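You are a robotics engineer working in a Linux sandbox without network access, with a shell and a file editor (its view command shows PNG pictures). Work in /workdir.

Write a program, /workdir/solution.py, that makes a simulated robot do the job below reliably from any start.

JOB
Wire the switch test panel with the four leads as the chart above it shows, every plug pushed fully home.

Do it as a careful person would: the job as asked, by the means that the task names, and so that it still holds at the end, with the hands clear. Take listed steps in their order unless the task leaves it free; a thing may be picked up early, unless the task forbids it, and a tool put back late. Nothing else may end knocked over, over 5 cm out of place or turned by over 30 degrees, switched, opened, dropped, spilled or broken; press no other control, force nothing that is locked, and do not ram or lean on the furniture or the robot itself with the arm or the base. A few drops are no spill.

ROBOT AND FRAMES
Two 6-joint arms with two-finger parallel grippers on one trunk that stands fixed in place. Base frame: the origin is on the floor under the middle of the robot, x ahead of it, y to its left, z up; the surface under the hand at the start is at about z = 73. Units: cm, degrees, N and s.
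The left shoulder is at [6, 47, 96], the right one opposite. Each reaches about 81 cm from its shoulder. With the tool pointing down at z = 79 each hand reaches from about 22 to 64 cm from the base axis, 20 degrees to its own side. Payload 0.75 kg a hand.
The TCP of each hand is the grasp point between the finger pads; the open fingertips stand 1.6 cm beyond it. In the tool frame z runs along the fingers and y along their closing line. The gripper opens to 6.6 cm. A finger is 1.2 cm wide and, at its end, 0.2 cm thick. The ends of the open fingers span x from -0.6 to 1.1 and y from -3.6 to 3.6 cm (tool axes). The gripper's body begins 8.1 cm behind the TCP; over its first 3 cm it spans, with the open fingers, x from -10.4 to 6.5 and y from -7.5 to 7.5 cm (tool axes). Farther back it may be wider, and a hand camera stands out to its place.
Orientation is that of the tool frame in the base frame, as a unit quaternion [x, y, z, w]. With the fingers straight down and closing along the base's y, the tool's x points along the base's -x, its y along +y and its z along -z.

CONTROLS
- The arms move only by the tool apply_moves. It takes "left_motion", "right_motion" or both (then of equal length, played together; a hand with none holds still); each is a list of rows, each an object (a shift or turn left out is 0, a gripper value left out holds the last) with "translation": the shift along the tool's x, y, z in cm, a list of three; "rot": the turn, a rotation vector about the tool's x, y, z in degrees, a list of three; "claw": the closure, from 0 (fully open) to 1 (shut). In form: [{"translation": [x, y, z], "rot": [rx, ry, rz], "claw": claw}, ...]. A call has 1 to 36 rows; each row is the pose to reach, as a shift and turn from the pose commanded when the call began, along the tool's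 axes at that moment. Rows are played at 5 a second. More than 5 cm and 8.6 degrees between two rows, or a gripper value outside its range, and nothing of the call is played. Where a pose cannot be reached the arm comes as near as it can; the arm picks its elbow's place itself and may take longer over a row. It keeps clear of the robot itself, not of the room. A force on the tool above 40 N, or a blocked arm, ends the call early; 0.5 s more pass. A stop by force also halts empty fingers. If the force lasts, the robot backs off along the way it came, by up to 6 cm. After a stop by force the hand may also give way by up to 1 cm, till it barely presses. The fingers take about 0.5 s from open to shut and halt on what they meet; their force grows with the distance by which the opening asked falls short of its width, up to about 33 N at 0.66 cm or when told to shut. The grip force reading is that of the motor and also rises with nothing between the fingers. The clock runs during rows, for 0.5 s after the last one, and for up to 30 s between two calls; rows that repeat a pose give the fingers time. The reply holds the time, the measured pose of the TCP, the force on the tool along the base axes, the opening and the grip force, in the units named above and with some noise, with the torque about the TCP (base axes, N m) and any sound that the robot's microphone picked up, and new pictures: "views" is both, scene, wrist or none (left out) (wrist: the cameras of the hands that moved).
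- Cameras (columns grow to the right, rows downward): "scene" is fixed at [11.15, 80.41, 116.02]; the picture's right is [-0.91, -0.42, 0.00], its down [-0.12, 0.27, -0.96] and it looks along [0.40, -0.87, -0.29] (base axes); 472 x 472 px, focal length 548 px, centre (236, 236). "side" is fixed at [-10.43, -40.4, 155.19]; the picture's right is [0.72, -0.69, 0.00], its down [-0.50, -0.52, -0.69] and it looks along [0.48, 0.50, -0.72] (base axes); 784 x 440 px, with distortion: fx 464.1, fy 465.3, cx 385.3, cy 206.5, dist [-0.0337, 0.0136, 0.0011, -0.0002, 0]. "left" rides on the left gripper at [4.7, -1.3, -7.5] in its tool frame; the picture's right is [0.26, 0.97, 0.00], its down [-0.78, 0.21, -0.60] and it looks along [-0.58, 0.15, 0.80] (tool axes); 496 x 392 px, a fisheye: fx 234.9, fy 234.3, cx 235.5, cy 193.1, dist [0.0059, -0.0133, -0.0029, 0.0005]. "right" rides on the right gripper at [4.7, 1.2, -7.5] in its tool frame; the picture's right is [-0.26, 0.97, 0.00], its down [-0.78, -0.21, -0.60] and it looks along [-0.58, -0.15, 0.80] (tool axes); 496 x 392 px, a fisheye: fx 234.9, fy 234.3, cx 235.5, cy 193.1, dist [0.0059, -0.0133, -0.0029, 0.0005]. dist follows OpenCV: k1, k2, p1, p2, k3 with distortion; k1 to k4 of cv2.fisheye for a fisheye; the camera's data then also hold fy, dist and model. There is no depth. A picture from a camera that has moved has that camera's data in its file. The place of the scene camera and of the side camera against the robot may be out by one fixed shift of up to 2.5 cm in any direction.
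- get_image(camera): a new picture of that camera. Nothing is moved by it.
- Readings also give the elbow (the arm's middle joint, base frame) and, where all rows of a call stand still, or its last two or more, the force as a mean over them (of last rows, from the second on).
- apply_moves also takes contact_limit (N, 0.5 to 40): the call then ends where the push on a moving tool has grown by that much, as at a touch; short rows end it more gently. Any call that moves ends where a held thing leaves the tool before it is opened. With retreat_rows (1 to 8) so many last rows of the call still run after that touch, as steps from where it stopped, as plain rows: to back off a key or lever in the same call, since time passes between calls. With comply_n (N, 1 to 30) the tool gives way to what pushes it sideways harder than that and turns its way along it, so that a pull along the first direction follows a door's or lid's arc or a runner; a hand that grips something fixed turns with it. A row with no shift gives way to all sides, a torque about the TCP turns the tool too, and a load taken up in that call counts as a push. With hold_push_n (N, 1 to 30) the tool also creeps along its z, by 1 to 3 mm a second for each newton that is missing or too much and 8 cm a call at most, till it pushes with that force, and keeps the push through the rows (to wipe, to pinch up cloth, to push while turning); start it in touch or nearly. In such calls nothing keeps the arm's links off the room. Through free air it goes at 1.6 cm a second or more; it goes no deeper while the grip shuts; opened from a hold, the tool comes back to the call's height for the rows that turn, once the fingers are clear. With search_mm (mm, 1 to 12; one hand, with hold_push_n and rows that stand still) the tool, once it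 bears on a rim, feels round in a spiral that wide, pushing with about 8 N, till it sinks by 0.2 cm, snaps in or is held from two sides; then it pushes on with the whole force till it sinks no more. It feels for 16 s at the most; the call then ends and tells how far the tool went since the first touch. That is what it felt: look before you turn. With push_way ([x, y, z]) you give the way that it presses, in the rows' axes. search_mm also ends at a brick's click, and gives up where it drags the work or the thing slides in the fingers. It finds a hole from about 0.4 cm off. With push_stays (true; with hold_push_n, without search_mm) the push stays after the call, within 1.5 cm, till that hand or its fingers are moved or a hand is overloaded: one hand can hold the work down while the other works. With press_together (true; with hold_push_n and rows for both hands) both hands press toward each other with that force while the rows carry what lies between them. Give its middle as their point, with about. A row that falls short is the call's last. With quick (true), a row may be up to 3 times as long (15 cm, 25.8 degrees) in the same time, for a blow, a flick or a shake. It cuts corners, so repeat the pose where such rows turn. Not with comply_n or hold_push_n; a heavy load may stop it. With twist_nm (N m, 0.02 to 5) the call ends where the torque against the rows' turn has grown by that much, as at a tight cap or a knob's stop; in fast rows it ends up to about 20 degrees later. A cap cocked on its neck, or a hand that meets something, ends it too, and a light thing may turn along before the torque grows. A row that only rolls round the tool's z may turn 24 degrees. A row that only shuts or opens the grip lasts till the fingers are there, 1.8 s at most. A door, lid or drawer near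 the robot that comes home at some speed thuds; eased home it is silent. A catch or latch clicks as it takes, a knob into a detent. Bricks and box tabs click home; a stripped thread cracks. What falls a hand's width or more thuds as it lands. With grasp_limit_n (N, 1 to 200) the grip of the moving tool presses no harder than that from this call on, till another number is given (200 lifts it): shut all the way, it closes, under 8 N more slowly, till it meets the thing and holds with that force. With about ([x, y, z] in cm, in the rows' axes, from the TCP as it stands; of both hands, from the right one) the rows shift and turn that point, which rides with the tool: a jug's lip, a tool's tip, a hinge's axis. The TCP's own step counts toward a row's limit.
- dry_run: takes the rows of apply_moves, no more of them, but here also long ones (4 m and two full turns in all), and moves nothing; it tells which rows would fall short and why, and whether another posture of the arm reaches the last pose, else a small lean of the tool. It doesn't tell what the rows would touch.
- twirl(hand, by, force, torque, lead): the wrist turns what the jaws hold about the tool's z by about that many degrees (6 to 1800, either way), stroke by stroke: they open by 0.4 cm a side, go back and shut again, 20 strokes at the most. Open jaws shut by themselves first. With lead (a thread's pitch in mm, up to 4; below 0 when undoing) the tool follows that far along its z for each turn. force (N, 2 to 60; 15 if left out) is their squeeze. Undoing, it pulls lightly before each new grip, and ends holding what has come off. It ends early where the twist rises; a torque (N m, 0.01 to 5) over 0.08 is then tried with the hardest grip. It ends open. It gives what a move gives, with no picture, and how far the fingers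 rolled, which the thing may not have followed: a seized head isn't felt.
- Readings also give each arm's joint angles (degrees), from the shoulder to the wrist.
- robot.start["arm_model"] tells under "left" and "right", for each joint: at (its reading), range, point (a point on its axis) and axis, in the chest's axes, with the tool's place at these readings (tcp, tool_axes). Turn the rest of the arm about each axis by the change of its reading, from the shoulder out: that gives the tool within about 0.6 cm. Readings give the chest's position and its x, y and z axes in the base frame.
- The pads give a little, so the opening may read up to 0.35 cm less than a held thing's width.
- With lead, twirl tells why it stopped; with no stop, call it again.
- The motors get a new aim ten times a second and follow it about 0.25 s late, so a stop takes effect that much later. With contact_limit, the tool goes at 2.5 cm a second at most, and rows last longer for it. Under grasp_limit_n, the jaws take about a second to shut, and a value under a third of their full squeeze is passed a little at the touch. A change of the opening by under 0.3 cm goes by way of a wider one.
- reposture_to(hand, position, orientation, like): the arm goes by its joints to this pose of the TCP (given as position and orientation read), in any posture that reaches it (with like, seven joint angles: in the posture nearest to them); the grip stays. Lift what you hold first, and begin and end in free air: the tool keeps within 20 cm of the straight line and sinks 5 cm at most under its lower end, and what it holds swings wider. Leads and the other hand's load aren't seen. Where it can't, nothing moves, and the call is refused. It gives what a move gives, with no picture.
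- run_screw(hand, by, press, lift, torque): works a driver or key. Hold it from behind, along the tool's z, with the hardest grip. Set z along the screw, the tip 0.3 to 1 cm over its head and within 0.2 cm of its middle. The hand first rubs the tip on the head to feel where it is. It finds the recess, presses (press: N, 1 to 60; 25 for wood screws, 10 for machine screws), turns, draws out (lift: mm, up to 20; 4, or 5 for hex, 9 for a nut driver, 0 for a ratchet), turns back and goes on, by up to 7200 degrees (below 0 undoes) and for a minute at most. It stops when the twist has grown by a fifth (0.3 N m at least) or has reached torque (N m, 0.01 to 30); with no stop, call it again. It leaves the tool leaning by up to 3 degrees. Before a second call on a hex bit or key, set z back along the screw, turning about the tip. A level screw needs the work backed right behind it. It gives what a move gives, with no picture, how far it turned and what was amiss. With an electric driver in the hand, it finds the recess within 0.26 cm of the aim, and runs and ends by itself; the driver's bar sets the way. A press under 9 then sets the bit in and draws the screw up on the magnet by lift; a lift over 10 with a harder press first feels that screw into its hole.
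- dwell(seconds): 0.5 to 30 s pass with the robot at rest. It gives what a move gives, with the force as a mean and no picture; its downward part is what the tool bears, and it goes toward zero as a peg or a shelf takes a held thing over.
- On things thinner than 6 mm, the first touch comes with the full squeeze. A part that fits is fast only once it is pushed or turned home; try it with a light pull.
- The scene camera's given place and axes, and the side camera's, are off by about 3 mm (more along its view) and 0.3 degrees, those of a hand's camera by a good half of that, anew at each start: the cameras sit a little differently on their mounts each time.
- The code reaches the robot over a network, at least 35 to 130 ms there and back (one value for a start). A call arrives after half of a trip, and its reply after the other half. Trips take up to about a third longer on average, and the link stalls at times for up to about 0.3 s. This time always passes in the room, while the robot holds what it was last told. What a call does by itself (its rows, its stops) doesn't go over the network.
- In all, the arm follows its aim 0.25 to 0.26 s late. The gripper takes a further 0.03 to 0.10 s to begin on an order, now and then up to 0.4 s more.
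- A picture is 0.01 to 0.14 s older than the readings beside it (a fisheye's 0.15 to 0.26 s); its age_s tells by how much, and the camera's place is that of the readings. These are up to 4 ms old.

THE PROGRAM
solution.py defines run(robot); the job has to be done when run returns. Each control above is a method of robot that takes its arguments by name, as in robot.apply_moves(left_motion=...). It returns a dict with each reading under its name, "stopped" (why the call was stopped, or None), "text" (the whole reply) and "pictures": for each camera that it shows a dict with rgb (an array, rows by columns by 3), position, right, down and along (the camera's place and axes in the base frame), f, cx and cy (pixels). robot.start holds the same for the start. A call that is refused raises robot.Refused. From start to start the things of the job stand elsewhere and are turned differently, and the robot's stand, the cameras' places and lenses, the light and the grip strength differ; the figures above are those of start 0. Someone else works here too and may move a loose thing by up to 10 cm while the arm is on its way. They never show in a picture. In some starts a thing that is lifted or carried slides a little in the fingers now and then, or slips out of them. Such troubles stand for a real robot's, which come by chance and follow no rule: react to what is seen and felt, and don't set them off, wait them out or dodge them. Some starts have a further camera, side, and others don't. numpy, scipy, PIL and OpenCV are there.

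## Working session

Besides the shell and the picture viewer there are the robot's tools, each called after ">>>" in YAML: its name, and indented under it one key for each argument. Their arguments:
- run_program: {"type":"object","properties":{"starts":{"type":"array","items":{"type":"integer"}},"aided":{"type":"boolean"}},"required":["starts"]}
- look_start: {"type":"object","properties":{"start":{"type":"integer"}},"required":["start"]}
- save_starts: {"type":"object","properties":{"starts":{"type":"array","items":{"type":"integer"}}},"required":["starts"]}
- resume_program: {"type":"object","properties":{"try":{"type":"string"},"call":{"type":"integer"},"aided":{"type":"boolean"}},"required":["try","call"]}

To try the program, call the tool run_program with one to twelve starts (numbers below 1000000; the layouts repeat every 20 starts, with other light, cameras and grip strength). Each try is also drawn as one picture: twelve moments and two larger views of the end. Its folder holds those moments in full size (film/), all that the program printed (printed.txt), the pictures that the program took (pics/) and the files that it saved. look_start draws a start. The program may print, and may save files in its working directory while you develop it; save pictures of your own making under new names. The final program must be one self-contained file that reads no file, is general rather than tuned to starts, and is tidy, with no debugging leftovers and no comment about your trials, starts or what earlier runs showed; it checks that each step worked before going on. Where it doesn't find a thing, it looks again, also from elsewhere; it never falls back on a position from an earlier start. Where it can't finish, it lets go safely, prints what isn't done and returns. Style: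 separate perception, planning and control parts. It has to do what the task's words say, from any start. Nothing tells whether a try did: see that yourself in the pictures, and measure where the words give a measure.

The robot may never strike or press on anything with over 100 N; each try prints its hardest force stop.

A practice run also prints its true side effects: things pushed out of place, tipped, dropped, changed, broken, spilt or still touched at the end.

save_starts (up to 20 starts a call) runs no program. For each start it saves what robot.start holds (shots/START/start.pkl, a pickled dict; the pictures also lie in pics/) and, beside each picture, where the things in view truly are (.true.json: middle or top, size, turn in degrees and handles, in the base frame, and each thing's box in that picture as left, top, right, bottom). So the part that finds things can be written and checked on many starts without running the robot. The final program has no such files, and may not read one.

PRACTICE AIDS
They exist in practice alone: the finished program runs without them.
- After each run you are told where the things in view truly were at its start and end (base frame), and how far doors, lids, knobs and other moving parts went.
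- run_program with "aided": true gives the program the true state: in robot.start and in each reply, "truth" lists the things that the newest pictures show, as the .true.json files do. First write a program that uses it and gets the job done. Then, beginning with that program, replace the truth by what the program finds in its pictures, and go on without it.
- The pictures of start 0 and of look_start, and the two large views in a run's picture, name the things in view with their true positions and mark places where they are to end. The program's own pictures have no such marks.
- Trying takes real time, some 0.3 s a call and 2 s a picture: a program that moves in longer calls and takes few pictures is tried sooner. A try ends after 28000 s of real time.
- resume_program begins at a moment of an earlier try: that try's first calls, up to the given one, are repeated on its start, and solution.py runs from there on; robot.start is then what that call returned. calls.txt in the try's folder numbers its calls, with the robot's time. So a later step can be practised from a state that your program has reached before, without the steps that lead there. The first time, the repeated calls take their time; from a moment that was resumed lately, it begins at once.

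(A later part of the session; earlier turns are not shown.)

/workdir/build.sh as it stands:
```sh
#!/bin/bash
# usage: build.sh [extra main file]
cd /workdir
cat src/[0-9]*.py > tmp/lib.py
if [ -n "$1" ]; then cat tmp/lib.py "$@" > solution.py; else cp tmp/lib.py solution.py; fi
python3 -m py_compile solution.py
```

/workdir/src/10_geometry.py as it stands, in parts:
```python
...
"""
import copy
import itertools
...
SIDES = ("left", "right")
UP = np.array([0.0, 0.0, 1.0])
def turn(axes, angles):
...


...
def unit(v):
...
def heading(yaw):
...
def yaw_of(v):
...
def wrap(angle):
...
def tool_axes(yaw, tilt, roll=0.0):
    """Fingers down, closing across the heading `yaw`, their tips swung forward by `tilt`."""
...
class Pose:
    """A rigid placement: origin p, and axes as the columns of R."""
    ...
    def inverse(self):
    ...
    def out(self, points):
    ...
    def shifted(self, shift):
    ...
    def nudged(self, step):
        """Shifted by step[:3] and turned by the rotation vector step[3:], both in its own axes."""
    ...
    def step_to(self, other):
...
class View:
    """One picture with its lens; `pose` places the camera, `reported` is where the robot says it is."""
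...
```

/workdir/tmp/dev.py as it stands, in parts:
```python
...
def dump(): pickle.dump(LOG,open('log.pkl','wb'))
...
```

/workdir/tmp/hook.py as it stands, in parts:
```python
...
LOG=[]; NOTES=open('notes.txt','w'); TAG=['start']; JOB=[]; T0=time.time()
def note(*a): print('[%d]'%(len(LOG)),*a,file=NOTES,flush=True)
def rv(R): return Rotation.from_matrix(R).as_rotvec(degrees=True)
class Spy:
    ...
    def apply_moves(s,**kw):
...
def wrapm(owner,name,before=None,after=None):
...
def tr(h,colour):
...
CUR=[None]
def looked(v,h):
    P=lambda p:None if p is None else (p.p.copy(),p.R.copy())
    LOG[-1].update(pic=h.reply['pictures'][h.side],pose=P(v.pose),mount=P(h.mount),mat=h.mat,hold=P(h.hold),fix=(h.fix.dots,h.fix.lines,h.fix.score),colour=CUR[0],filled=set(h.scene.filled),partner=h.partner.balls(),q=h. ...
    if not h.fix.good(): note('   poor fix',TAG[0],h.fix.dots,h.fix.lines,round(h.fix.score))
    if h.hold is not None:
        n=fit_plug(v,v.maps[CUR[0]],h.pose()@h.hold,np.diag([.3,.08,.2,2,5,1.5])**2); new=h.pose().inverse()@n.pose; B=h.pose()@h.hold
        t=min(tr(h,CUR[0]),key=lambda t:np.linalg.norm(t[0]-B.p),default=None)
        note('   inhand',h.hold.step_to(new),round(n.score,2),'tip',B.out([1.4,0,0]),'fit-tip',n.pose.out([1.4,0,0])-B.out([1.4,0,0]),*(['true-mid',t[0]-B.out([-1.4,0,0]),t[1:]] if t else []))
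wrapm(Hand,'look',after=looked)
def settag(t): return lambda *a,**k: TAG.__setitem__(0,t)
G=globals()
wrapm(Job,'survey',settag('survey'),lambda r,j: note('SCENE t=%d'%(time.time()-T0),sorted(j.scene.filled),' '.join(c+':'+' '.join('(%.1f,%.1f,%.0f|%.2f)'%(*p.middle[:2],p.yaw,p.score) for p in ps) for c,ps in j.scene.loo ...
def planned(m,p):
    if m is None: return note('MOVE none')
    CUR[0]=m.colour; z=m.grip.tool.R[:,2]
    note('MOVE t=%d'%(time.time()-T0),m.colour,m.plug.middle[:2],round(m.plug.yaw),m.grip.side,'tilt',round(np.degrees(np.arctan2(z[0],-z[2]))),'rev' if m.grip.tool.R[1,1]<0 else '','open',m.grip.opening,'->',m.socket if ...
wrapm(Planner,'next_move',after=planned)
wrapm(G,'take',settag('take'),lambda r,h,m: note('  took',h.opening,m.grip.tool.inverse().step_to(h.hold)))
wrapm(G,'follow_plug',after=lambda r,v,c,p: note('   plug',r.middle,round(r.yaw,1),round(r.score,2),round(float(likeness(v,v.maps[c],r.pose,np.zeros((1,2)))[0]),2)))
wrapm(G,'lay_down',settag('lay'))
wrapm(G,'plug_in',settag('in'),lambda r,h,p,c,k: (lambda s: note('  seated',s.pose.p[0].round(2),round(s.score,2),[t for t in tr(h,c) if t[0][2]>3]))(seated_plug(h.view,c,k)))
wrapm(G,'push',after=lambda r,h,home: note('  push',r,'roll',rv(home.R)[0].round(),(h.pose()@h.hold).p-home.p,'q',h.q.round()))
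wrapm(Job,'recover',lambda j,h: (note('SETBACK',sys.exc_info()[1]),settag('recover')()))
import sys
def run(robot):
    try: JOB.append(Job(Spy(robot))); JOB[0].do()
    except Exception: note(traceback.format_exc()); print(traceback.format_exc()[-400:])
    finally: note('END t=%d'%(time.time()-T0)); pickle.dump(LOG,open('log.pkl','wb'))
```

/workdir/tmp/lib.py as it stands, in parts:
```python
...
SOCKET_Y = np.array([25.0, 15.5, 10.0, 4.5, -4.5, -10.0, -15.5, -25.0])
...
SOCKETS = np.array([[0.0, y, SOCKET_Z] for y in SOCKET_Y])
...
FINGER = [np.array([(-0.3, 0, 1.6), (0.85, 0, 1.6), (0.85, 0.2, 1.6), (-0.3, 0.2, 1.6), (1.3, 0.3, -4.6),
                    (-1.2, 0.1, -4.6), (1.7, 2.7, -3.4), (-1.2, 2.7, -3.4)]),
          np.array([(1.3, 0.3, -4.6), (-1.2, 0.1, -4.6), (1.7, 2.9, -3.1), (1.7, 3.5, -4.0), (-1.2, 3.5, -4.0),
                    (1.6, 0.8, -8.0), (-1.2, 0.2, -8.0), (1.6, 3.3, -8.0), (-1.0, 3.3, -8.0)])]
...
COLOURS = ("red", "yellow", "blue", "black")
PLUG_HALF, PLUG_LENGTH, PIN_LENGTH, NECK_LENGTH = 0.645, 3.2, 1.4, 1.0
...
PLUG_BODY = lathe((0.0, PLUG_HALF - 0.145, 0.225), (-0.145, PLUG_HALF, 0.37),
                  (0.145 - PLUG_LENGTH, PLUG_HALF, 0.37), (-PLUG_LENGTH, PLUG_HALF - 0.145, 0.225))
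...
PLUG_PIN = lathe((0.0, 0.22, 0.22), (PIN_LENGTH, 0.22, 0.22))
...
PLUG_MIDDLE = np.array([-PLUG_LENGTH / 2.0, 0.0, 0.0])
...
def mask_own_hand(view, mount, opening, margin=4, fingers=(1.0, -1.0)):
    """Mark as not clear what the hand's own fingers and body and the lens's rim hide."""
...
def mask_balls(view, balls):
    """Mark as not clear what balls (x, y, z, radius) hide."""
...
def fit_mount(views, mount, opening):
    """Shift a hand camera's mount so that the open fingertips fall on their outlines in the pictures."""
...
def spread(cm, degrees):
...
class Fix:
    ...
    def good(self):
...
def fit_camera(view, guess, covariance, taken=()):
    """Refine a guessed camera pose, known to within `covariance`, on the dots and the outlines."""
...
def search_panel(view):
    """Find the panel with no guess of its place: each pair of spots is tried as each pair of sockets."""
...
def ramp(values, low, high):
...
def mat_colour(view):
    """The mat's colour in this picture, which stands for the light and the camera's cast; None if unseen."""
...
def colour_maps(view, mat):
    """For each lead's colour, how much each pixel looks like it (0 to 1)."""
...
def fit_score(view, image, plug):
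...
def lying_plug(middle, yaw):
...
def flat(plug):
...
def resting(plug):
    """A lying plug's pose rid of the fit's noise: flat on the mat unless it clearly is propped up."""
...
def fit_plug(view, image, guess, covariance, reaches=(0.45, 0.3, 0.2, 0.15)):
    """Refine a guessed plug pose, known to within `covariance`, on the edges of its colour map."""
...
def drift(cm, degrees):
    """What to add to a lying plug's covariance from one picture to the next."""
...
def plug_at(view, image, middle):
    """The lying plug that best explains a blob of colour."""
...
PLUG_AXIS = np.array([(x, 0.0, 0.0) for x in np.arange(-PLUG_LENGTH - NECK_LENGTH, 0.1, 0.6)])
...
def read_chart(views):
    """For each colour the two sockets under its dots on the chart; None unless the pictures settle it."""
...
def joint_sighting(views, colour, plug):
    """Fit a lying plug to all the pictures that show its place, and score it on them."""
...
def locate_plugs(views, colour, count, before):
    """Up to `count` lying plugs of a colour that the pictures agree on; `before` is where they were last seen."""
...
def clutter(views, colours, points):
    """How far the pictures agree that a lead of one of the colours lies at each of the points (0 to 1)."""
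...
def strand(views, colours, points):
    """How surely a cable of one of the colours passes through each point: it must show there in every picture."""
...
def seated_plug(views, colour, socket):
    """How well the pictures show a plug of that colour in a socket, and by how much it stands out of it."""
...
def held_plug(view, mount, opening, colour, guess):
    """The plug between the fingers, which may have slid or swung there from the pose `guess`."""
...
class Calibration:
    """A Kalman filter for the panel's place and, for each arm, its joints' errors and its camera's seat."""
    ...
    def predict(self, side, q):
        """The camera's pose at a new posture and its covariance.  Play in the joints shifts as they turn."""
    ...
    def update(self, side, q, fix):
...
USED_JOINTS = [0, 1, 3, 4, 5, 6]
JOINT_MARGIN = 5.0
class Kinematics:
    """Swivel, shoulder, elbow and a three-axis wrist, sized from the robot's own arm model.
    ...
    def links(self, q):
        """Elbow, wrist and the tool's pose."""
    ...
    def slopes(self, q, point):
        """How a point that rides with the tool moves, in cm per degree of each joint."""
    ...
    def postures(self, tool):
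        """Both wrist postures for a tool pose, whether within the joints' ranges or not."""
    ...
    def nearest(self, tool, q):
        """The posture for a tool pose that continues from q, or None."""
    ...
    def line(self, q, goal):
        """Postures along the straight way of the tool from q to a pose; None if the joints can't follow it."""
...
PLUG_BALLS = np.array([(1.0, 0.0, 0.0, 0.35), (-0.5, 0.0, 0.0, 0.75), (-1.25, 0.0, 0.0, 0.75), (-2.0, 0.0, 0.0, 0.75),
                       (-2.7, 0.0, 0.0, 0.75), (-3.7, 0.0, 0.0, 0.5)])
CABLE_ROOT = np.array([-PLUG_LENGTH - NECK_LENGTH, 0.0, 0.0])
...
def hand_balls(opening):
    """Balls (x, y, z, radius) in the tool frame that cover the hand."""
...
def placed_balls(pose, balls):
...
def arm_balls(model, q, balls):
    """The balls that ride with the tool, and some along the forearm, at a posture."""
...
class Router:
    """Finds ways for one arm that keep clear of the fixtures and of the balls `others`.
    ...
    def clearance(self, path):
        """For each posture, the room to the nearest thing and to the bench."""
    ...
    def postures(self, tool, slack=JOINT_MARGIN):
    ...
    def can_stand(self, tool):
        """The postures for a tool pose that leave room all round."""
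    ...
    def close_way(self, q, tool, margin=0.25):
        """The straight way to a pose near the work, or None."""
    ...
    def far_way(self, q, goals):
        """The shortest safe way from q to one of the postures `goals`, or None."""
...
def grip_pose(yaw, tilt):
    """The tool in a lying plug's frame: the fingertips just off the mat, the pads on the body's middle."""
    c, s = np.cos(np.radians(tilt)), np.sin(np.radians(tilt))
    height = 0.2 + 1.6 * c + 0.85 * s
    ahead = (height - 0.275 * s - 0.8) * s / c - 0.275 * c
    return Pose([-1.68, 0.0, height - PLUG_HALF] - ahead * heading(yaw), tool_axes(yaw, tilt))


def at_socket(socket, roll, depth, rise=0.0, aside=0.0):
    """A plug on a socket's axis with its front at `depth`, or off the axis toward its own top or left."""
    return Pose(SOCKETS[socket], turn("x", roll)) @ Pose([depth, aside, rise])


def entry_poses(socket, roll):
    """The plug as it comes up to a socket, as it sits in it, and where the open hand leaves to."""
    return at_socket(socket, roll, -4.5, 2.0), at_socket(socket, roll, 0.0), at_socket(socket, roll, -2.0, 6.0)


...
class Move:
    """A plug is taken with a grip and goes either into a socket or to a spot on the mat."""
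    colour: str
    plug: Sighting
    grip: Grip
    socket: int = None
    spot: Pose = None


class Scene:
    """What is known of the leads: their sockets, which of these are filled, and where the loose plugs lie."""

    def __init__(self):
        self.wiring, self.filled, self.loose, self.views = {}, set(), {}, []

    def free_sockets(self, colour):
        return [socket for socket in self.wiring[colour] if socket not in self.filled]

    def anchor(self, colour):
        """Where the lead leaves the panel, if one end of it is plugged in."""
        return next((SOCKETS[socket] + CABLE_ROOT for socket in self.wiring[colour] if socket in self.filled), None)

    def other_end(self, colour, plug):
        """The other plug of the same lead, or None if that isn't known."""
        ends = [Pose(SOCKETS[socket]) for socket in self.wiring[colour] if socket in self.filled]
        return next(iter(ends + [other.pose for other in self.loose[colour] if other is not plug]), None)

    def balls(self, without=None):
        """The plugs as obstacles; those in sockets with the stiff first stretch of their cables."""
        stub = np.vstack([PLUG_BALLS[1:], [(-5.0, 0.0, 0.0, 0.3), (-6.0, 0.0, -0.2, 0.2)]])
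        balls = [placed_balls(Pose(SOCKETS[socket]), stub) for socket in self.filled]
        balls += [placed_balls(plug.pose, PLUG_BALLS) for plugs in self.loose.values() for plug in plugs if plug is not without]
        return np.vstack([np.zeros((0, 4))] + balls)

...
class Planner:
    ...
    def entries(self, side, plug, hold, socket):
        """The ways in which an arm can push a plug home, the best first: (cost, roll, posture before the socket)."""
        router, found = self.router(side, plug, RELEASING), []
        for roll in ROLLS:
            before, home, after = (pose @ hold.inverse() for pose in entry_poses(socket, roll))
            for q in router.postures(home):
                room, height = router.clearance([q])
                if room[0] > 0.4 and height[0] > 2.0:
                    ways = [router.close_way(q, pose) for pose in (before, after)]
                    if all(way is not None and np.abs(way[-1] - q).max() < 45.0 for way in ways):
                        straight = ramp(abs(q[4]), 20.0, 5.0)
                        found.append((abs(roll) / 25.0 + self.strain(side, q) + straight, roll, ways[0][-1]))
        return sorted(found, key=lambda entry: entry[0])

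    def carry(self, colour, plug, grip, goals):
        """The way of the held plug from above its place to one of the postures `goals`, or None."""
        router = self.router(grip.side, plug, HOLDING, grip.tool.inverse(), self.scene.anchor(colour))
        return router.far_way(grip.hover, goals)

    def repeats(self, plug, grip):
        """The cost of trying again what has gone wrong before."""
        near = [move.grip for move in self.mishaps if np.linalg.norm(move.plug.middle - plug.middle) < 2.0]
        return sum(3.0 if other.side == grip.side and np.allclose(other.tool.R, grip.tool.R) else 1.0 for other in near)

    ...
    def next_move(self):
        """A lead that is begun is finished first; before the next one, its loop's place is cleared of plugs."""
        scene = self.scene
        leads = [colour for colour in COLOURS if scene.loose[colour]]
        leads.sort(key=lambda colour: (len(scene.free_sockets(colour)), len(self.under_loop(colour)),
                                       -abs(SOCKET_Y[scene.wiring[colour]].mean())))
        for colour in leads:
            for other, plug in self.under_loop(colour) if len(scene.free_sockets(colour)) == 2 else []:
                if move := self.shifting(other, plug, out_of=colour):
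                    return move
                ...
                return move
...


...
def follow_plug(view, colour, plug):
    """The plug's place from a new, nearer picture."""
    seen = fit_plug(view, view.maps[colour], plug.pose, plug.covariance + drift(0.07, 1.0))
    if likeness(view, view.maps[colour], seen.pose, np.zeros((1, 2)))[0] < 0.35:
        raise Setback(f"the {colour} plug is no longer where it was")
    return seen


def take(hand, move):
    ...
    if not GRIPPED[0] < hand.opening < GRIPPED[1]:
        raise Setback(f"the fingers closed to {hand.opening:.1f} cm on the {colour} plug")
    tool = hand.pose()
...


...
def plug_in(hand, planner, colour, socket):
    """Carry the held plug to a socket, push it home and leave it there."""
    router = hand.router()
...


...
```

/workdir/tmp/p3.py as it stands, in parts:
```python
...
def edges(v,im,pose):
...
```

```bash
cd /workdir && cat > src/32_moves.py <<'E'
# ======================================================================================
# Planning: what a springy lead does when one of its plugs is moved
# ======================================================================================

LEAD_SPAN = 27.0


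def splay(span):
    """How far each plug of a relaxed lead points away from the line between the two."""
    return np.interp(span, [0.0, 6.7, 13.7, 20.0, 25.0, 28.0, 33.0], [130.0, 113.0, 90.0, 68.0, 47.0, 33.0, 0.0])


def handedness(plug, other):
    """+1 if `plug` is the left end of its lead, seen from the lead's bow; -1 if it is the right one."""
    return 1.0 if np.cross(plug.R[:, 0] + other.R[:, 0], plug.p - other.p)[2] > 0.0 else -1.0


def lead_after(plug, other, middles, yaws):
    """For new places of a plug: the strain on its lead in degrees, and the other plug's middles and yaws."""
    way, yaw = handedness(plug, other), yaw_of(plug.R[:, 0])
    old, new = (plug.out(PLUG_MIDDLE) - other.out(PLUG_MIDDLE))[:2], (middles - other.out(PLUG_MIDDLE))[:, :2]
    span, swing = np.linalg.norm(new, axis=1), wrap(np.degrees(np.arctan2(new[:, 1], new[:, 0])) - yaw_of(old))
    relaxed = yaw_of(old) - way * splay(np.linalg.norm(old))
    strain = wrap(yaw - relaxed) + relaxed + wrap(yaws - yaw) - (yaw_of(old) + swing - way * splay(span))
    facing = yaw_of(old) + swing - way * (180.0 - splay(span))
    return (np.abs(strain), middles[:, :2] - unit(new + 1e-9) * np.minimum(span, LEAD_SPAN)[:, None],
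            wrap(facing + np.clip(wrap(yaw_of(other.R[:, 0]) - facing), -20.0, 20.0)))


class Scene:
    """What is known of the leads: their sockets, which of these are filled, and where the loose plugs lie."""

    def __init__(self):
        self.wiring, self.views = {}, []
        self.loose = {colour: [] for colour in COLOURS}
        self.served, self.filled, self.proud = set(), set(), {}

    def free_sockets(self, colour):
        return [socket for socket in self.wiring[colour] if socket not in self.filled]

    def anchor(self, colour):
        """Where the lead leaves the panel, if one end of it is plugged in."""
        return next((SOCKETS[socket] + CABLE_ROOT for socket in self.wiring[colour] if socket in self.filled), None)

    def other_end(self, colour, plug):
        """The other plug of the same lead, or None if that isn't known."""
        ends = [Pose(SOCKETS[socket]) for socket in self.wiring[colour] if socket in self.filled]
        return next(iter(ends + [other.pose for other in self.loose[colour] if other is not plug]), None)

    def own_socket(self, colour, plug):
        """The socket for a plug that leaves the two ends of its lead uncrossed."""
        sockets, other = self.free_sockets(colour), self.other_end(colour, plug)
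        if other is None:
            return min(sockets, key=lambda socket: abs(SOCKET_Y[socket] - plug.middle[1]))
        return max(sockets, key=lambda socket: SOCKET_Y[socket] * handedness(plug.pose, other))

    def balls(self, without=None):
        """The plugs as obstacles; those in sockets with the stiff first stretch of their cables."""
        stub = np.vstack([PLUG_BALLS[1:], [(-5.0, 0.0, 0.0, 0.3), (-6.0, 0.0, -0.2, 0.2)]])
        balls = [placed_balls(Pose(SOCKETS[socket]), stub) for socket in self.filled]
        balls += [placed_balls(plug.pose, PLUG_BALLS) for plugs in self.loose.values() for plug in plugs if plug is not without]
        return np.vstack([np.zeros((0, 4))] + balls)

    def in_loop(self, colour, points, margin=2.2):
        """Whether the lead of that colour, plugged in at both ends, hangs over or round points of the mat."""
        sides = SOCKET_Y[self.wiring[colour]]
        radius = np.ptp(sides) / 2.0
        bend = radius * np.pi / 2.0 - 20.3
        return np.hypot(np.minimum(points[..., 0] - bend, 0.0), points[..., 1] - sides.mean()) < radius + margin


# ======================================================================================
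# Planning: which plug goes where, and how it is held
# ======================================================================================

# Grips as (yaw of the hand against the plug, tilt, cost).  A plug is pushed home only from behind.
PUSHING_GRIPS = [(0.0, 40.0, 0.0), (0.0, 46.0, 0.4), (0.0, 33.0, 0.4)]
CARRYING_GRIPS = PUSHING_GRIPS + [(0.0, 18.0, 0.6), (0.0, 0.0, 0.8), (180.0, 0.0, 1.5), (180.0, 20.0, 1.5), (180.0, 40.0, 1.5)]
OPENINGS = (3.2, 2.5, 1.9)
HOLDING, RELEASING = 1.3, 2.6
ROLLS = (0.0, 15.0, -15.0, 28.0, -28.0, 40.0, -40.0)
SPOT_YAWS, SPOT_MIDDLES = np.split(np.array([(yaw, x, y, PLUG_HALF) for yaw in np.arange(-80.0, 81.0, 20.0)
                                             for x in np.arange(-28.0, -6.0, 1.5) for y in np.arange(-30.0, 38.0, 2.0)]), [1], axis=1)
SPOT_YAWS = SPOT_YAWS.ravel()
FOOTPRINT = np.array([(x, y, -0.3) for x in np.arange(-2.4, 3.1, 0.9) for y in np.arange(-2.0, 2.1, 0.4)])
FINGER_SWEEP = np.array(list(itertools.product(np.arange(-0.4, 1.3, 0.4), np.linspace(-0.5, 0.5, 11), np.arange(-4.0, 1.5, 0.35))))


def grip_pose(yaw, tilt):
    """The tool in a lying plug's frame: the fingertips just off the mat, the pads on the body's middle."""
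    c, s = np.cos(np.radians(tilt)), np.sin(np.radians(tilt))
    height = 0.2 + 1.6 * c + 0.85 * s
    ahead = (height - 0.275 * s - 0.8) * s / c - 0.275 * c
    return Pose([-1.68, 0.0, height - PLUG_HALF] - ahead * heading(yaw), tool_axes(yaw, tilt))


def at_socket(socket, roll, depth, rise=0.0, aside=0.0):
    """A plug on a socket's axis with its front at `depth`, or off the axis toward its own top or left."""
    return Pose(SOCKETS[socket], turn("x", roll)) @ Pose([depth, aside, rise])


def entry_poses(socket, roll):
    """The plug as it comes up to a socket, as it sits in it, and where the open hand leaves to."""
    return at_socket(socket, roll, -4.5, 2.0), at_socket(socket, roll, 0.0), at_socket(socket, roll, -3.5, 5.5)


def at_spots(points):
    """Points given about a plug's middle, for a plug at each of the spots."""
    return SPOT_MIDDLES[:, None] + np.einsum("nij,kj->nki", turn("z", SPOT_YAWS), points)


@dataclass
class Grip:
    """How a hand takes a plug.  It is `fouled` if another lead would come between the fingers with it."""
    side: str
    tool: Pose
    rise: np.ndarray
    opening: float
    hover: np.ndarray
    fouled: bool
    cost: float


@dataclass
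class Move:
    """A plug is taken with a grip and goes either into a socket or to a spot on the mat."""
    colour: str
    plug: Sighting
    grip: Grip
    socket: int = None
    spot: Pose = None
    worked: bool = False


class Planner:
    """Chooses the next move.  `models` are the arms' kinematics, `history` the moves made so far."""

    def __init__(self, models, scene, history):
        self.models, self.scene, self.history = models, scene, history

    def router(self, side, plug, opening, hold=None, anchor=None):
        return Router(self.models[side], self.scene.balls(plug), opening, hold, anchor)

    def strain(self, side, q):
        return 15.0 / max(self.models[side].slack(q), 1.0)

    def repeats(self, plug, side, tool):
        """The cost of trying again what has gone wrong before."""
        near = [move.grip for move in self.history if not move.worked and np.linalg.norm(move.plug.middle - plug.middle) < 2.0]
        return sum(2.0 if other.side == side and np.allclose(other.tool.R, tool.R) else 1.0 for other in near)

    def fouled(self, colour, tool, opening):
        points = tool.out(FINGER_SWEEP * [1.0, opening + 0.2, 1.0])
        others = [other for other in COLOURS if other != colour]
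        return (strand(self.scene.views, others, points[points[:, 2] > 0.3]) > 0.45).sum() > 2

    def grips(self, colour, plug, kinds):
        """The ways in which the arms can take a plug, the best first."""
        found = []
        for side, (yaw, tilt, cost) in itertools.product(SIDES, kinds):
            tool = grip_pose(yaw, tilt)
            pose = resting(plug.pose) @ tool
            rises = [8.0 * UP + back * pose.R[:, 2] * [1.0, 1.0, 0.0] for back in (-4.5, 0.0)] + [np.array([-4.0, 0.0, 5.0])]
            routers = [self.router(side, plug, opening) for opening in OPENINGS]
            for q in routers[0].postures(pose):
                options = []
                for (narrow, router), rise in itertools.product(enumerate(routers), rises):
                    if all(option.fouled and option.opening > OPENINGS[narrow] for option in options) and router.clearance([q])[0][0] > 0.25:
                        way = router.close_way(q, pose.shifted(rise))
                        if way is not None and router.model.slack(way[-1]) > JOINT_MARGIN:
                            fouled = self.fouled(colour, pose, OPENINGS[narrow])
                            total = cost + 0.6 * narrow + 4.0 * fouled + self.strain(side, q) + self.repeats(plug, side, tool)
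                            options.append(Grip(side, tool, rise, OPENINGS[narrow], way[-1], fouled, total))
                found += sorted(options, key=lambda grip: grip.cost)[:1]
        return sorted(found, key=lambda grip: grip.cost)

    def entries(self, side, plug, hold, socket):
        """The ways in which an arm can push a plug home, the best first: (cost, roll, posture before the socket)."""
        router, found = self.router(side, plug, RELEASING), []
        for roll in ROLLS:
            before, home, after = (pose @ hold.inverse() for pose in entry_poses(socket, roll))
            for q in router.postures(home):
                room, height = router.clearance([q])
                if room[0] > 0.1 and height[0] > 2.0:
                    ways = [router.close_way(q, pose, margin=0.1) for pose in (before, after)]
                    if all(way is not None and np.abs(way[-1] - q).max() < 45.0 for way in ways):
                        awkward = ramp(abs(q[4]), 22.0, 8.0) + 2.0 * ramp(room[0], 0.4, 0.1)
                        found.append((abs(roll) / 25.0 + self.strain(side, q) + awkward, roll, ways[0][-1]))
        return sorted(found, key=lambda entry: entry[0])

    def carry(self, colour, plug, grip, goals):
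        """The way of the held plug from above its place to one of the postures `goals`, or None."""
        router = self.router(grip.side, plug, HOLDING, grip.tool.inverse(), self.scene.anchor(colour))
        return router.far_way(grip.hover, goals)

    def lead_costs(self, colour, plug, middles, yaws, ease):
        """The cost of what putting a plug at each of some places does to its lead, if `ease` degrees of strain are free."""
        scene, other = self.scene, self.scene.other_end(colour, plug)
        if other is None:
            return np.zeros(len(middles))
        strain, places, facings = lead_after(plug.pose, other, middles, yaws)
        drag = np.linalg.norm(places - other.out(PLUG_MIDDLE)[:2], axis=1)
        costs = np.maximum(strain - ease, 0.0) / ease
        if scene.anchor(colour) is not None:
            return costs + np.where(drag > 0.0, np.inf, 0.0)
        costs += 0.05 * drag + ramp(np.abs(facings), 60.0, 110.0) * 2.0
        for lead in COLOURS:
            costs += 1.5 * (drag > 2.0) * (not scene.free_sockets(lead)) * scene.in_loop(lead, places)
        return costs

    def plugging(self, colour, most):
        """The best move that takes a plug straight into a socket, if its grip and its lead cost under `most`."""
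        scene, options, entries = self.scene, [], {}
        for plug in scene.loose[colour]:
            for grip, socket in itertools.product(self.grips(colour, plug, PUSHING_GRIPS), scene.free_sockets(colour)):
                cost = 4.0 * grip.fouled + self.repeats(plug, grip.side, grip.tool) / 2.0
                if len(scene.free_sockets(colour)) == 2:
                    cost += self.lead_costs(colour, plug, SOCKETS[[socket]] + PLUG_MIDDLE, np.zeros(1), 45.0)[0]
                    cost += 1.5 * (socket != scene.own_socket(colour, plug))
                key = (grip.side, socket, round(grip.tool.R[2, 2], 3))
                if cost < most and key not in entries:
                    entries[key] = self.entries(grip.side, None, grip.tool.inverse(), socket)[:4]
                options += [(cost + grip.cost + entry + np.abs(q - grip.hover)[3:].sum() / 150.0, Move(colour, plug, grip, socket), q)
                            for entry, _, q in (entries[key] if cost < most else [])]
        options.sort(key=lambda option: option[0])
        return next((move for _, move, q in options[:20] if self.carry(colour, move.plug, move.grip, [q]) is not None), None)

    def spot_costs(self, colour, plug, loops):
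        """For each spot, how little it suits the plug, which is to stay out of the `loops` of those leads."""
        scene = self.scene
        costs = 8.0 * clutter(scene.views, [lead for lead in COLOURS if lead != colour], at_spots(FOOTPRINT)).mean(axis=1)
        costs += self.lead_costs(colour, plug, SPOT_MIDDLES, SPOT_YAWS, 18.0) + 0.006 * np.abs(SPOT_YAWS)
        costs += 0.03 * np.linalg.norm(SPOT_MIDDLES - plug.middle, axis=1)
        costs += 0.05 * np.linalg.norm(SPOT_MIDDLES - SOCKETS[scene.own_socket(colour, plug)], axis=1)
        for lead in COLOURS:
            costs += 3.0 * (lead in loops or not scene.free_sockets(lead)) * scene.in_loop(lead, SPOT_MIDDLES, 3.0)
        obstacles = scene.balls(plug)[:, :2]
        gaps = np.min([np.linalg.norm(points[:, None, :2] - obstacles, axis=-1).min(axis=1, initial=np.inf)
                       for points in np.moveaxis(at_spots(PLUG_AXIS[::2] - PLUG_MIDDLE), 1, 0)], axis=0)
        moved = np.linalg.norm(SPOT_MIDDLES - plug.middle, axis=1) + np.abs(wrap(SPOT_YAWS - plug.yaw)) / 10.0
        return np.where((gaps > 3.0) & (moved > 3.0), costs + 1.5 * ramp(gaps, 5.5, 3.0), np.inf)

    def shifting(self, colour, plug, out_of=None):
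        """The best move that lays a plug where it can be taken to its socket, and clear of lead `out_of`'s loop."""
        scene, grips = self.scene, self.grips(colour, plug, CARRYING_GRIPS)
        if not grips:
            return None
        waiting = [lead for lead in COLOURS if lead != colour and out_of is not None]
        costs = self.spot_costs(colour, plug, waiting)
        if grips[0].fouled:
            # Another lead may come along, so the plug is only drawn a little way out from under it.
            costs[np.abs(np.linalg.norm(SPOT_MIDDLES - plug.middle, axis=1) - 6.0) > 2.5] = np.inf
        else:
            grips = [grip for grip in grips if not grip.fouled]
            if out_of is not None:
                costs[scene.in_loop(out_of, SPOT_MIDDLES, 3.0)] = np.inf
        holds = [grip_pose(yaw, tilt) for yaw, tilt, _ in PUSHING_GRIPS]
        takers = [(self.router(side, plug, OPENINGS[0]), tool) for side, tool in itertools.product(SIDES, holds)
                  if self.entries(side, plug, tool.inverse(), scene.own_socket(colour, plug))]
        routers = {side: self.router(side, plug, RELEASING) for side in SIDES}
        best, least, tries = None, np.inf, 0
        for index in np.argsort(costs)[:900]:
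            if costs[index] + grips[0].cost >= least or tries > 40:
                break
            spot = lying_plug(SPOT_MIDDLES[index], SPOT_YAWS[index])
            settled = [lying_plug(SPOT_MIDDLES[index], SPOT_YAWS[index] + swing) for swing in (0.0, -15.0, 15.0)]
            ready = any(all(router.can_stand(pose @ tool) for pose in settled) for router, tool in takers)
            for grip in grips:
                cost = costs[index] + grip.cost + 4.0 * (not ready)
                router = routers[grip.side]
                ways = [router.close_way(q, (spot @ grip.tool).shifted(5.0 * UP)) for q in router.can_stand(spot @ grip.tool)] if cost < least else []
                goals = [way[-1] for way in ways if way is not None]
                tries += bool(goals)
                if goals and self.carry(colour, plug, grip, goals) is not None:
                    best, least = Move(colour, plug, grip, spot=spot), cost
        return best

    def under_loop(self, colour):
        return [(other, plug) for other in COLOURS if other != colour for plug in self.scene.loose[other]
                if self.scene.in_loop(colour, plug.middle)]

    def leading_first(self, colour, plugs):
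        """Plugs of a lead in the order in which they can go toward its sockets without passing each other."""
        goal = SOCKET_Y[self.scene.wiring[colour]].mean()
        return sorted(plugs, key=lambda plug: abs(plug.middle[1] - goal))

    def shifts_lately(self):
        """How many plugs have been shifted since one last went into a socket."""
        return len(list(itertools.takewhile(lambda move: move.socket is None or not move.worked, reversed(self.history))))

    def next_move(self):
        """A lead that is begun is finished first; before the next one, its loop's place is cleared of plugs."""
        scene, patient = self.scene, self.shifts_lately() < 7
        leads = [colour for colour in COLOURS if scene.loose[colour]]
        leads.sort(key=lambda colour: (len(scene.free_sockets(colour)), len(self.under_loop(colour)),
                                       -abs(SOCKET_Y[scene.wiring[colour]].mean())))
        for colour in leads:
            covered = self.under_loop(colour) if patient and len(scene.free_sockets(colour)) == 2 else []
            for other in COLOURS:
                for plug in self.leading_first(other, [plug for lead, plug in covered if lead == other]):
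                    if move := self.shifting(other, plug, out_of=colour):
                        return move
            if move := self.plugging(colour, 3.5 if patient else np.inf):
                return move
            for plug in self.leading_first(colour, scene.loose[colour]):
                if move := self.shifting(colour, plug):
                    return move
            if move := self.plugging(colour, np.inf):
                return move
        return None


E
cat > src/40_arm.py <<'E'
# ======================================================================================
# Control: one soft arm
# ======================================================================================

FULL_OPENING = 6.6
MOST_ROWS = 36


class Setback(Exception):
    """A step didn't work out; the job looks afresh and goes on."""


class Friction:
    """Each joint trails its command by a dead band; this learns the bands and leads the command by them."""

    # How the middle and the half width of each band grow with each cm that the wrist reaches out.
    BY_REACH = np.array([[0.0, 0.0], [-0.04, 0.019], [0.018, 0.0], [0.0, 0.0], [-0.012, 0.0], [0.0, 0.0]])

    def __init__(self, kinematics):
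        self.kinematics = kinematics
        self.usual = np.array([[0.0, 0.14], [-0.48, 1.05], [0.05, 0.43], [0.0, 0.18], [-0.15, 0.2], [0.0, 0.15]])
        self.doubt = np.array([np.diag([0.15, 0.2 * half]) ** 2 for _, half in self.usual])

    def band(self, q):
        """The middle and the half width of each joint's band at a posture."""
        reach = np.linalg.norm((self.kinematics.links(q)[1] - self.kinematics.shoulder)[:2])
        return (self.usual + self.BY_REACH * (reach - 45.0)).T

    def lead(self, q, lag, change):
        middle, half = self.band(q)
        wanted = np.clip(lag + 25.0 * change, middle - half, middle + half)
        return np.where(np.abs(change) > 0.004, wanted, lag)

    def learn(self, q, lag, way, distance):
        """Take in the lags after a free move; `way` is +1 or -1 for the joints that were sliding at its end."""
        middle, half = self.band(q)
        for joint, (usual, doubt) in enumerate(zip(self.usual, self.doubt)):
            doubt += np.diag([0.005, 0.0005]) ** 2 * (1.0 + distance) ** 2
            if way[joint]:
                effect = np.array([1.0, way[joint]])
                gain = doubt @ effect / (effect @ doubt @ effect + (0.15 if joint < 3 else 0.25) ** 2)
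                usual += gain * (lag[joint] - middle[joint] - way[joint] * half[joint])
                usual[1] = max(usual[1], 0.05)
                doubt -= np.outer(gain, effect @ doubt)


class Arm:
    """Sends rows to one arm and keeps track of its readings and of the pose last commanded."""

    def __init__(self, robot, side):
        self.robot, self.side = robot, side
        self.kinematics = Kinematics(robot.start["arm_model"][side], np.array(robot.start["chest position"]))
        self.friction = Friction(self.kinematics)
        self.take(robot.start)
        self.command = self.tool

    def take(self, reply):
        side = self.side
        self.reply = reply
        self.tool = Pose(reply[f"{side}_position"], Rotation.from_quat(reply[f"{side}_orientation"]).as_matrix())
        joints = np.array(reply[f"{side}_joint angles"])[USED_JOINTS]
        exact = self.kinematics.nearest(self.tool, joints)
        self.q = exact if exact is not None and np.abs(exact - joints).max() < 1.5 else joints
        self.opening = reply[f"{side}_width"]

    def send(self, poses, opening=None, **options):
        """Play commanded poses as one call.  True if all of them were played."""
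        rows = []
        for pose in in_short_steps(self.command, poses):
            step = self.command.step_to(pose)
            rows.append({"translation": step[:3].tolist(), "rot": step[3:].tolist()})
            if opening is not None:
                rows[-1]["claw"] = float(np.clip(1.0 - opening / FULL_OPENING, 0.0, 1.0))
        try:
            self.take(self.robot.apply_moves(**{f"{self.side}_motion": rows}, **options))
        except self.robot.Refused as refusal:
            raise Setback(f"the {self.side} arm refused a move: {refusal}") from refusal
        whole = not self.reply["stopped"] and "out of reach" not in self.reply["text"]
        self.command = poses[-1] if whole else self.tool
        return whole

    def lag(self):
        commanded = self.kinematics.nearest(self.command, self.q)
        return np.zeros(6) if commanded is None else np.clip(commanded - self.q, -4.0, 4.0)

    def follow(self, path, pace=3.0, opening=None, **options):
        """Go through a list of postures at up to `pace` cm a row.  True if nothing stopped the arm."""
        start, before, lag = self.q, self.q, self.lag()
        slid, poses, last_q = np.zeros(6), [self.command], self.q
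        for index, q in enumerate(path):
            change, before = q - before, q
            slid = np.where(slid * change < 0.0, 0.0, slid) + change
            lag = self.friction.lead(q, lag, change)
            pose = self.kinematics.tool(q + lag)
            step = poses[-1].step_to(pose)
            if (index == len(path) - 1 or np.linalg.norm(step[:3]) > pace - 1.0 or np.linalg.norm(step[3:]) > 4.0
                    or np.abs(q - last_q).max() > 8.0):
                poses += in_short_steps(poses[-1], [pose], pace)
                last_q = q
        poses = poses[1:] + [poses[-1]] * 2
        for first in range(0, len(poses), MOST_ROWS):
            final = first + MOST_ROWS >= len(poses)
            if not self.send(poses[first:first + MOST_ROWS], opening, **(options if final else {})):
                return False
        moved = (np.abs(slid) > 0.3) & (np.abs(self.q - path[-1]) < 0.7 * np.abs(slid))
        self.friction.learn(self.q, self.lag(), np.sign(slid) * moved, np.linalg.norm((self.q - start)[:3]))
        return True

    def grip(self, opening, **options):
        return self.send([self.command] * 3, opening, **options)

    def relax(self):
        """Command the joints to where they are, so that they push on nothing."""
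        self.send([self.kinematics.tool(self.q + self.friction.band(self.q)[0])] * 2)


def in_short_steps(start, poses, pace=4.5):
    """The poses, with more between them where they are too far apart for one row."""
    rows = []
    for last, pose in zip([start] + poses, poses):
        step = last.step_to(pose)
        pieces = int(max(np.linalg.norm(step[:3]) / pace, np.linalg.norm(step[3:]) / 8.0)) + 1
        rows += [last.nudged(step * k / pieces) for k in range(1, pieces + 1)]
    return rows


class Creep:
    """Fine steps of an arm: each joint is led by the lag with which it last slid that way."""

    LEAST = np.array([0.04, 0.05, 0.06, 0.1, 0.1, 0.2])

    def __init__(self, arm):
        self.arm = arm
        middle, half = arm.friction.band(arm.q)
        lag = arm.lag()
        self.edges = np.array([np.minimum(middle - 0.9 * half, lag), np.maximum(middle + 0.9 * half, lag)])

    def lead(self, change):
        """The lags that make the joints slide by `change`; those that are to stay keep theirs."""
        return np.where(np.abs(change) > self.LEAST, self.edges[(change > 0.0).astype(int), np.arange(6)], self.arm.lag() - change)

    def step(self, q, **options):
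        arm, change = self.arm, q - self.arm.q
        whole = arm.send([arm.kinematics.tool(q + self.lead(change))], **options)
        ends = (change > 0.0).astype(int), np.arange(6)
        self.edges[ends] += 0.6 * (np.abs(change) > self.LEAST) * np.clip(arm.lag() - self.edges[ends], -0.6, 0.6)
        return whole


E
cat > src/41_hand.py <<'E'
GRIPPED = (0.95, 1.42)


@dataclass
class Load:
    """A plug in the fingers: its pose in the tool frame as it was taken and as it was last seen."""
    colour: str
    taken: Pose
    hold: Pose
    anchor: np.ndarray


class Hand(Arm):
    """An arm with its camera.  Its poses are true ones in the panel frame, kept right by what it sees."""

    def __init__(self, robot, side, scene):
        super().__init__(robot, side)
        self.scene, self.calibration, self.partner = scene, None, None
        self.first_view = View(robot.start["pictures"][side])
        self.mount = self.tool.inverse() @ self.first_view.reported
        self.residual, self.mat, self.view, self.fix = Pose(), None, None, None
        self.plug, self.load = None, None

    def model(self):
        model = self.calibration.model(self.side)
        model.tip = model.tip @ self.residual @ self.mount.inverse()
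        return model

    def pose(self):
        return self.model().tool(self.q)

    def held(self):
        return self.pose() @ self.load.hold

    def balls(self):
        return arm_balls(self.model(), self.q, hand_balls(self.opening))

    def picture(self):
        if self.side not in self.reply["pictures"]:
            self.send([self.command] * 2, views="wrist")
        self.view = View(self.reply["pictures"][self.side])
        mask_own_hand(self.view, self.mount, self.opening)
        return self.view

    def look(self):
        """Take the picture, place it against the panel, and bring the calibration and the load up to date."""
        view, calibration = self.picture(), self.calibration
        view.pose, covariance = calibration.predict(self.side, self.q)
        mask_balls(view, self.partner.balls() + [0.0, 0.0, 0.0, 0.8])
        self.fix = fit_camera(view, view.pose, 4.0 * covariance + spread(0.3, 0.7), self.scene.filled)
        self.residual = Pose()
        if self.fix.good():
            calibration.update(self.side, self.q, self.fix)
            expected = calibration.model(self.side).tool(self.q)
            slack = spread(0.06, 0.15)
            step = slack @ np.linalg.solve(slack + self.fix.covariance, expected.step_to(self.fix.pose))
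            self.residual = Pose().nudged(step)
        tool = self.pose()
        view.pose = tool @ self.mount
        mat = mat_colour(view)
        self.mat = self.mat if mat is None else mat
        view.maps = colour_maps(view, self.mat)
        if self.load is not None:
            self.load.hold = tool.inverse() @ held_plug(view, self.mount, self.opening, self.load.colour, tool @ self.load.taken).pose
        return view

    def router(self, opening=None, laden=True):
        others = np.vstack([self.scene.balls(self.plug), self.partner.balls() + [0.0, 0.0, 0.0, 1.5]])
        load = (self.load.hold, self.load.anchor) if laden and self.load is not None else ()
        return Router(self.model(), others, opening or self.opening, *load)

    def check(self, whole):
        """Raise a setback unless the last call ran to its end with the load still in the fingers."""
        if self.load is not None and self.opening < GRIPPED[0]:
            raise Setback(f"the {self.load.colour} plug slipped out of the fingers")
        if not whole:
            raise Setback(f"the {self.side} arm was stopped: {self.reply['stopped']}")

    def go(self, path, look, **options):
        if path is None:
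            raise Setback(f"the {self.side} arm has no safe way")
        self.check(self.follow(path, **({"views": "wrist"} if look else {}), **options))
        return self.look() if look else None

    def travel(self, tool, like=None, opening=None, look=True):
        """Go to a pose through free air, in the posture nearest to `like` if that is given."""
        router = self.router(max(opening or 0.0, self.opening))
        goals = router.postures(tool, 2.0)
        if like is not None:
            goals = sorted(goals, key=lambda q: np.abs(q - like).sum())[:1]
        return self.go(router.far_way(self.q, goals), look, opening=opening, pace=3.5 if self.load is None else 2.5)

    def slide(self, tool, look=True):
        """Go straight to a pose near the work."""
        return self.go(self.router(laden=False).close_way(self.q, tool, margin=-0.2), look, pace=2.0)

    def posture_for(self, tool, point):
        """The posture that brings a point of the tool frame to where `tool` has it; a slight turn is let be."""
        model = self.model()
        now = model.tool(self.q)
        twist = now.step_to(tool)[3:]
        turned = now.nudged(np.r_[0.0, 0.0, 0.0, twist * ramp(np.linalg.norm(twist), 0.8, 3.0)])
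        q = model.nearest(turned.shifted(tool.out(point) - turned.out(point)), self.q)
        if q is None:
            raise Setback(f"the {self.side} arm can't reach that far")
        return q

    def settle(self, tool, tolerance):
        """Creep until the fingertips are within `tolerance` of where the pose has them, a few steps at most."""
        creep, tips = Creep(self), np.array([0.3, 0.0, 1.2])
        for _ in range(4):
            if np.linalg.norm(self.pose().out(tips) - tool.out(tips)) < tolerance:
                break
            self.check(creep.step(self.posture_for(tool, tips)))


E
cat > src/42_handling.py <<'E'
# ======================================================================================
# Control: taking, laying down and plugging in
# ======================================================================================

JOINT_STIFFNESS = np.array([130.0, 125.0, 220.0, 60.0, 120.0, 20.0])  # N m per radian
PIN_TIP = np.array([PIN_LENGTH, 0.0, 0.0])
MOST_PUSH, MOST_PUSH_OUTSIDE = 18.0, 7.5
# Where the pin is tried against the socket's middle, one place after the other: (up, left).
PROBES = [(0.0, 0.0), (0.0, 0.0), (-0.22, 0.0), (0.22, 0.0), (0.0, 0.22), (0.0, -0.22), (-0.45, 0.0), (0.45, 0.0)]


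def follow_plug(view, colour, plug):
    """The plug's place from a new, nearer picture."""
    seen = fit_plug(view, view.maps[colour], plug.pose, plug.covariance + drift(0.07, 1.0))
    if fit_score(view, view.maps[colour], seen.pose) < 0.35:
        raise Setback(f"the {colour} plug is no longer where it was")
    return seen


def confirm_plug(views, colour, plug):
    """The plug's place from the survey and the last picture, unless that shows it to have been moved."""
    view, image = views[-1], views[-1].maps[colour]
    plug = follow_plug(view, colour, joint_sighting(views, colour, plug.pose))
    fresh = plug_at(view, image, plug.middle)
    if fresh.score > fit_score(view, image, plug.pose) + 0.15:
        raise Setback(f"the {colour} plug has been moved")
    return plug


def take(hand, move):
    """Pick a plug off the mat and lift it."""
    grip, colour = move.grip, move.colour
    hand.plug = move.plug
    view = hand.travel((resting(move.plug.pose) @ grip.tool).shifted(grip.rise), grip.hover, grip.opening)
    plug = confirm_plug(hand.scene.views + [view], colour, move.plug)
    hand.scene.views = []
    for shift, tolerance in ((0.3 * grip.rise, 0.15 * grip.opening - 0.1), (0.2 * UP, 0.3)):
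        plug = follow_plug(hand.slide((resting(plug.pose) @ grip.tool).shifted(shift)), colour, plug)
        hand.settle((resting(plug.pose) @ grip.tool).shifted(shift if shift[2] > 1.0 else 0.0), tolerance)
    hand.grip(0.0)
    if not GRIPPED[0] < hand.opening < GRIPPED[1] + 0.5 * grip.fouled:
        raise Setback(f"the fingers closed to {hand.opening:.1f} cm on the {colour} plug")
    tool = hand.pose()
    hold = squared(tool.inverse() @ resting(plug.pose))
    hand.load = Load(colour, hold, hold, hand.scene.anchor(colour))
    hand.slide(tool.shifted(0.7 * grip.rise))


def squared(hold):
    """A plug's pose in the tool frame once the pads have closed on its flanks."""
    along = unit(hold.R[:, 0] * [1.0, 0.0, 1.0])
    left = np.array([0.0, np.sign(hold.R[1, 1]), 0.0])
    axes = np.column_stack([along, left, np.cross(along, left)])
    return Pose(hold.out(PLUG_MIDDLE) * [1.0, 0.0, 1.0] - axes @ PLUG_MIDDLE, axes)


def let_go(hand, opening=RELEASING):
    hand.grip(opening)
    hand.load = None


def touching_mat(tool, hold):
    """The tool raised or lowered until the lowest corner of the plug or of the fingers is just off the mat."""
    corners = np.vstack([FINGER[0], hold.out(PLUG_BODY), hold.out(PLUG_PIN)])
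    return tool.shifted((0.1 - tool.out(corners)[:, 2].min()) * UP)


def lay_down(hand, spot):
    tool = spot @ hand.load.taken.inverse()
    hand.travel(tool.shifted(5.0 * UP))
    hand.slide(touching_mat(tool, hand.load.hold), look=False)
    let_go(hand)
    hand.slide(hand.pose().shifted(6.0 * UP), look=False)


def line_up(hand, home):
    """Creep the held plug along the axis of the pose `home` until a picture shows its pin right before the hole."""
    creep, fresh = Creep(hand), False
    for steps in range(14):
        tip = hand.held().out(PIN_TIP)
        gap, miss = -tip[0], np.linalg.norm((tip - home.p)[1:])
        if fresh and 0.1 < gap < 0.65 and miss < 0.08 + 0.01 * steps:
            break
        goal = max(gap - 0.35, min(gap - 0.05, 0.45), 0.3)
        tool = home.shifted([-PIN_LENGTH - goal, 0.0, 0.0]) @ hand.load.hold.inverse()
        fresh = goal < 0.65
        hand.check(creep.step(hand.posture_for(tool, hand.load.hold.out(PIN_TIP)), **({"views": "wrist"} if fresh else {})))
        if fresh:
            hand.look()
    return creep


def push(hand, home, creep):
    """Push the held plug along the axis of the pose `home`, in short steps that lead the soft joints.

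    True if it was heard to snap in.
    """
    model, hold = hand.model(), hand.load.hold

    def tip():
        return (model.tool(hand.q) @ hold).out(PIN_TIP)

    start, first = model.tool(hand.q), tip()
    ahead = hand.posture_for(start.shifted([0.3, 0.0, 0.0]), np.zeros(3)) - hand.q
    lag, force, steer, snapped = creep.lead(ahead) + ahead * (np.abs(ahead) <= creep.LEAST), 0.0, np.zeros(3), False
    for _ in range(45):
        depth = tip()[0]
        inside, stride = depth > 0.5, 0.25 if 0.3 < depth < 0.9 else 0.15
        q = model.nearest(start.shifted(np.r_[depth + stride, home.p[1:]] - first + steer), hand.q)
        if q is None:
            break
        give = np.degrees(np.degrees(model.slopes(hand.q, tip())[0] / 100.0) / JOINT_STIFFNESS)
        hand.check(hand.send([hand.kinematics.tool(q + lag + give * force)]))
        force = max(0.0, force + np.clip((depth + stride - tip()[0]) / 0.08, -2.0, 2.0) * (1.0 if inside else 0.7))
        if not inside:
            steer[1:] = np.clip(steer[1:] + 0.6 * (home.p - tip())[1:], -0.7, 0.7)
        if snapped:
            break
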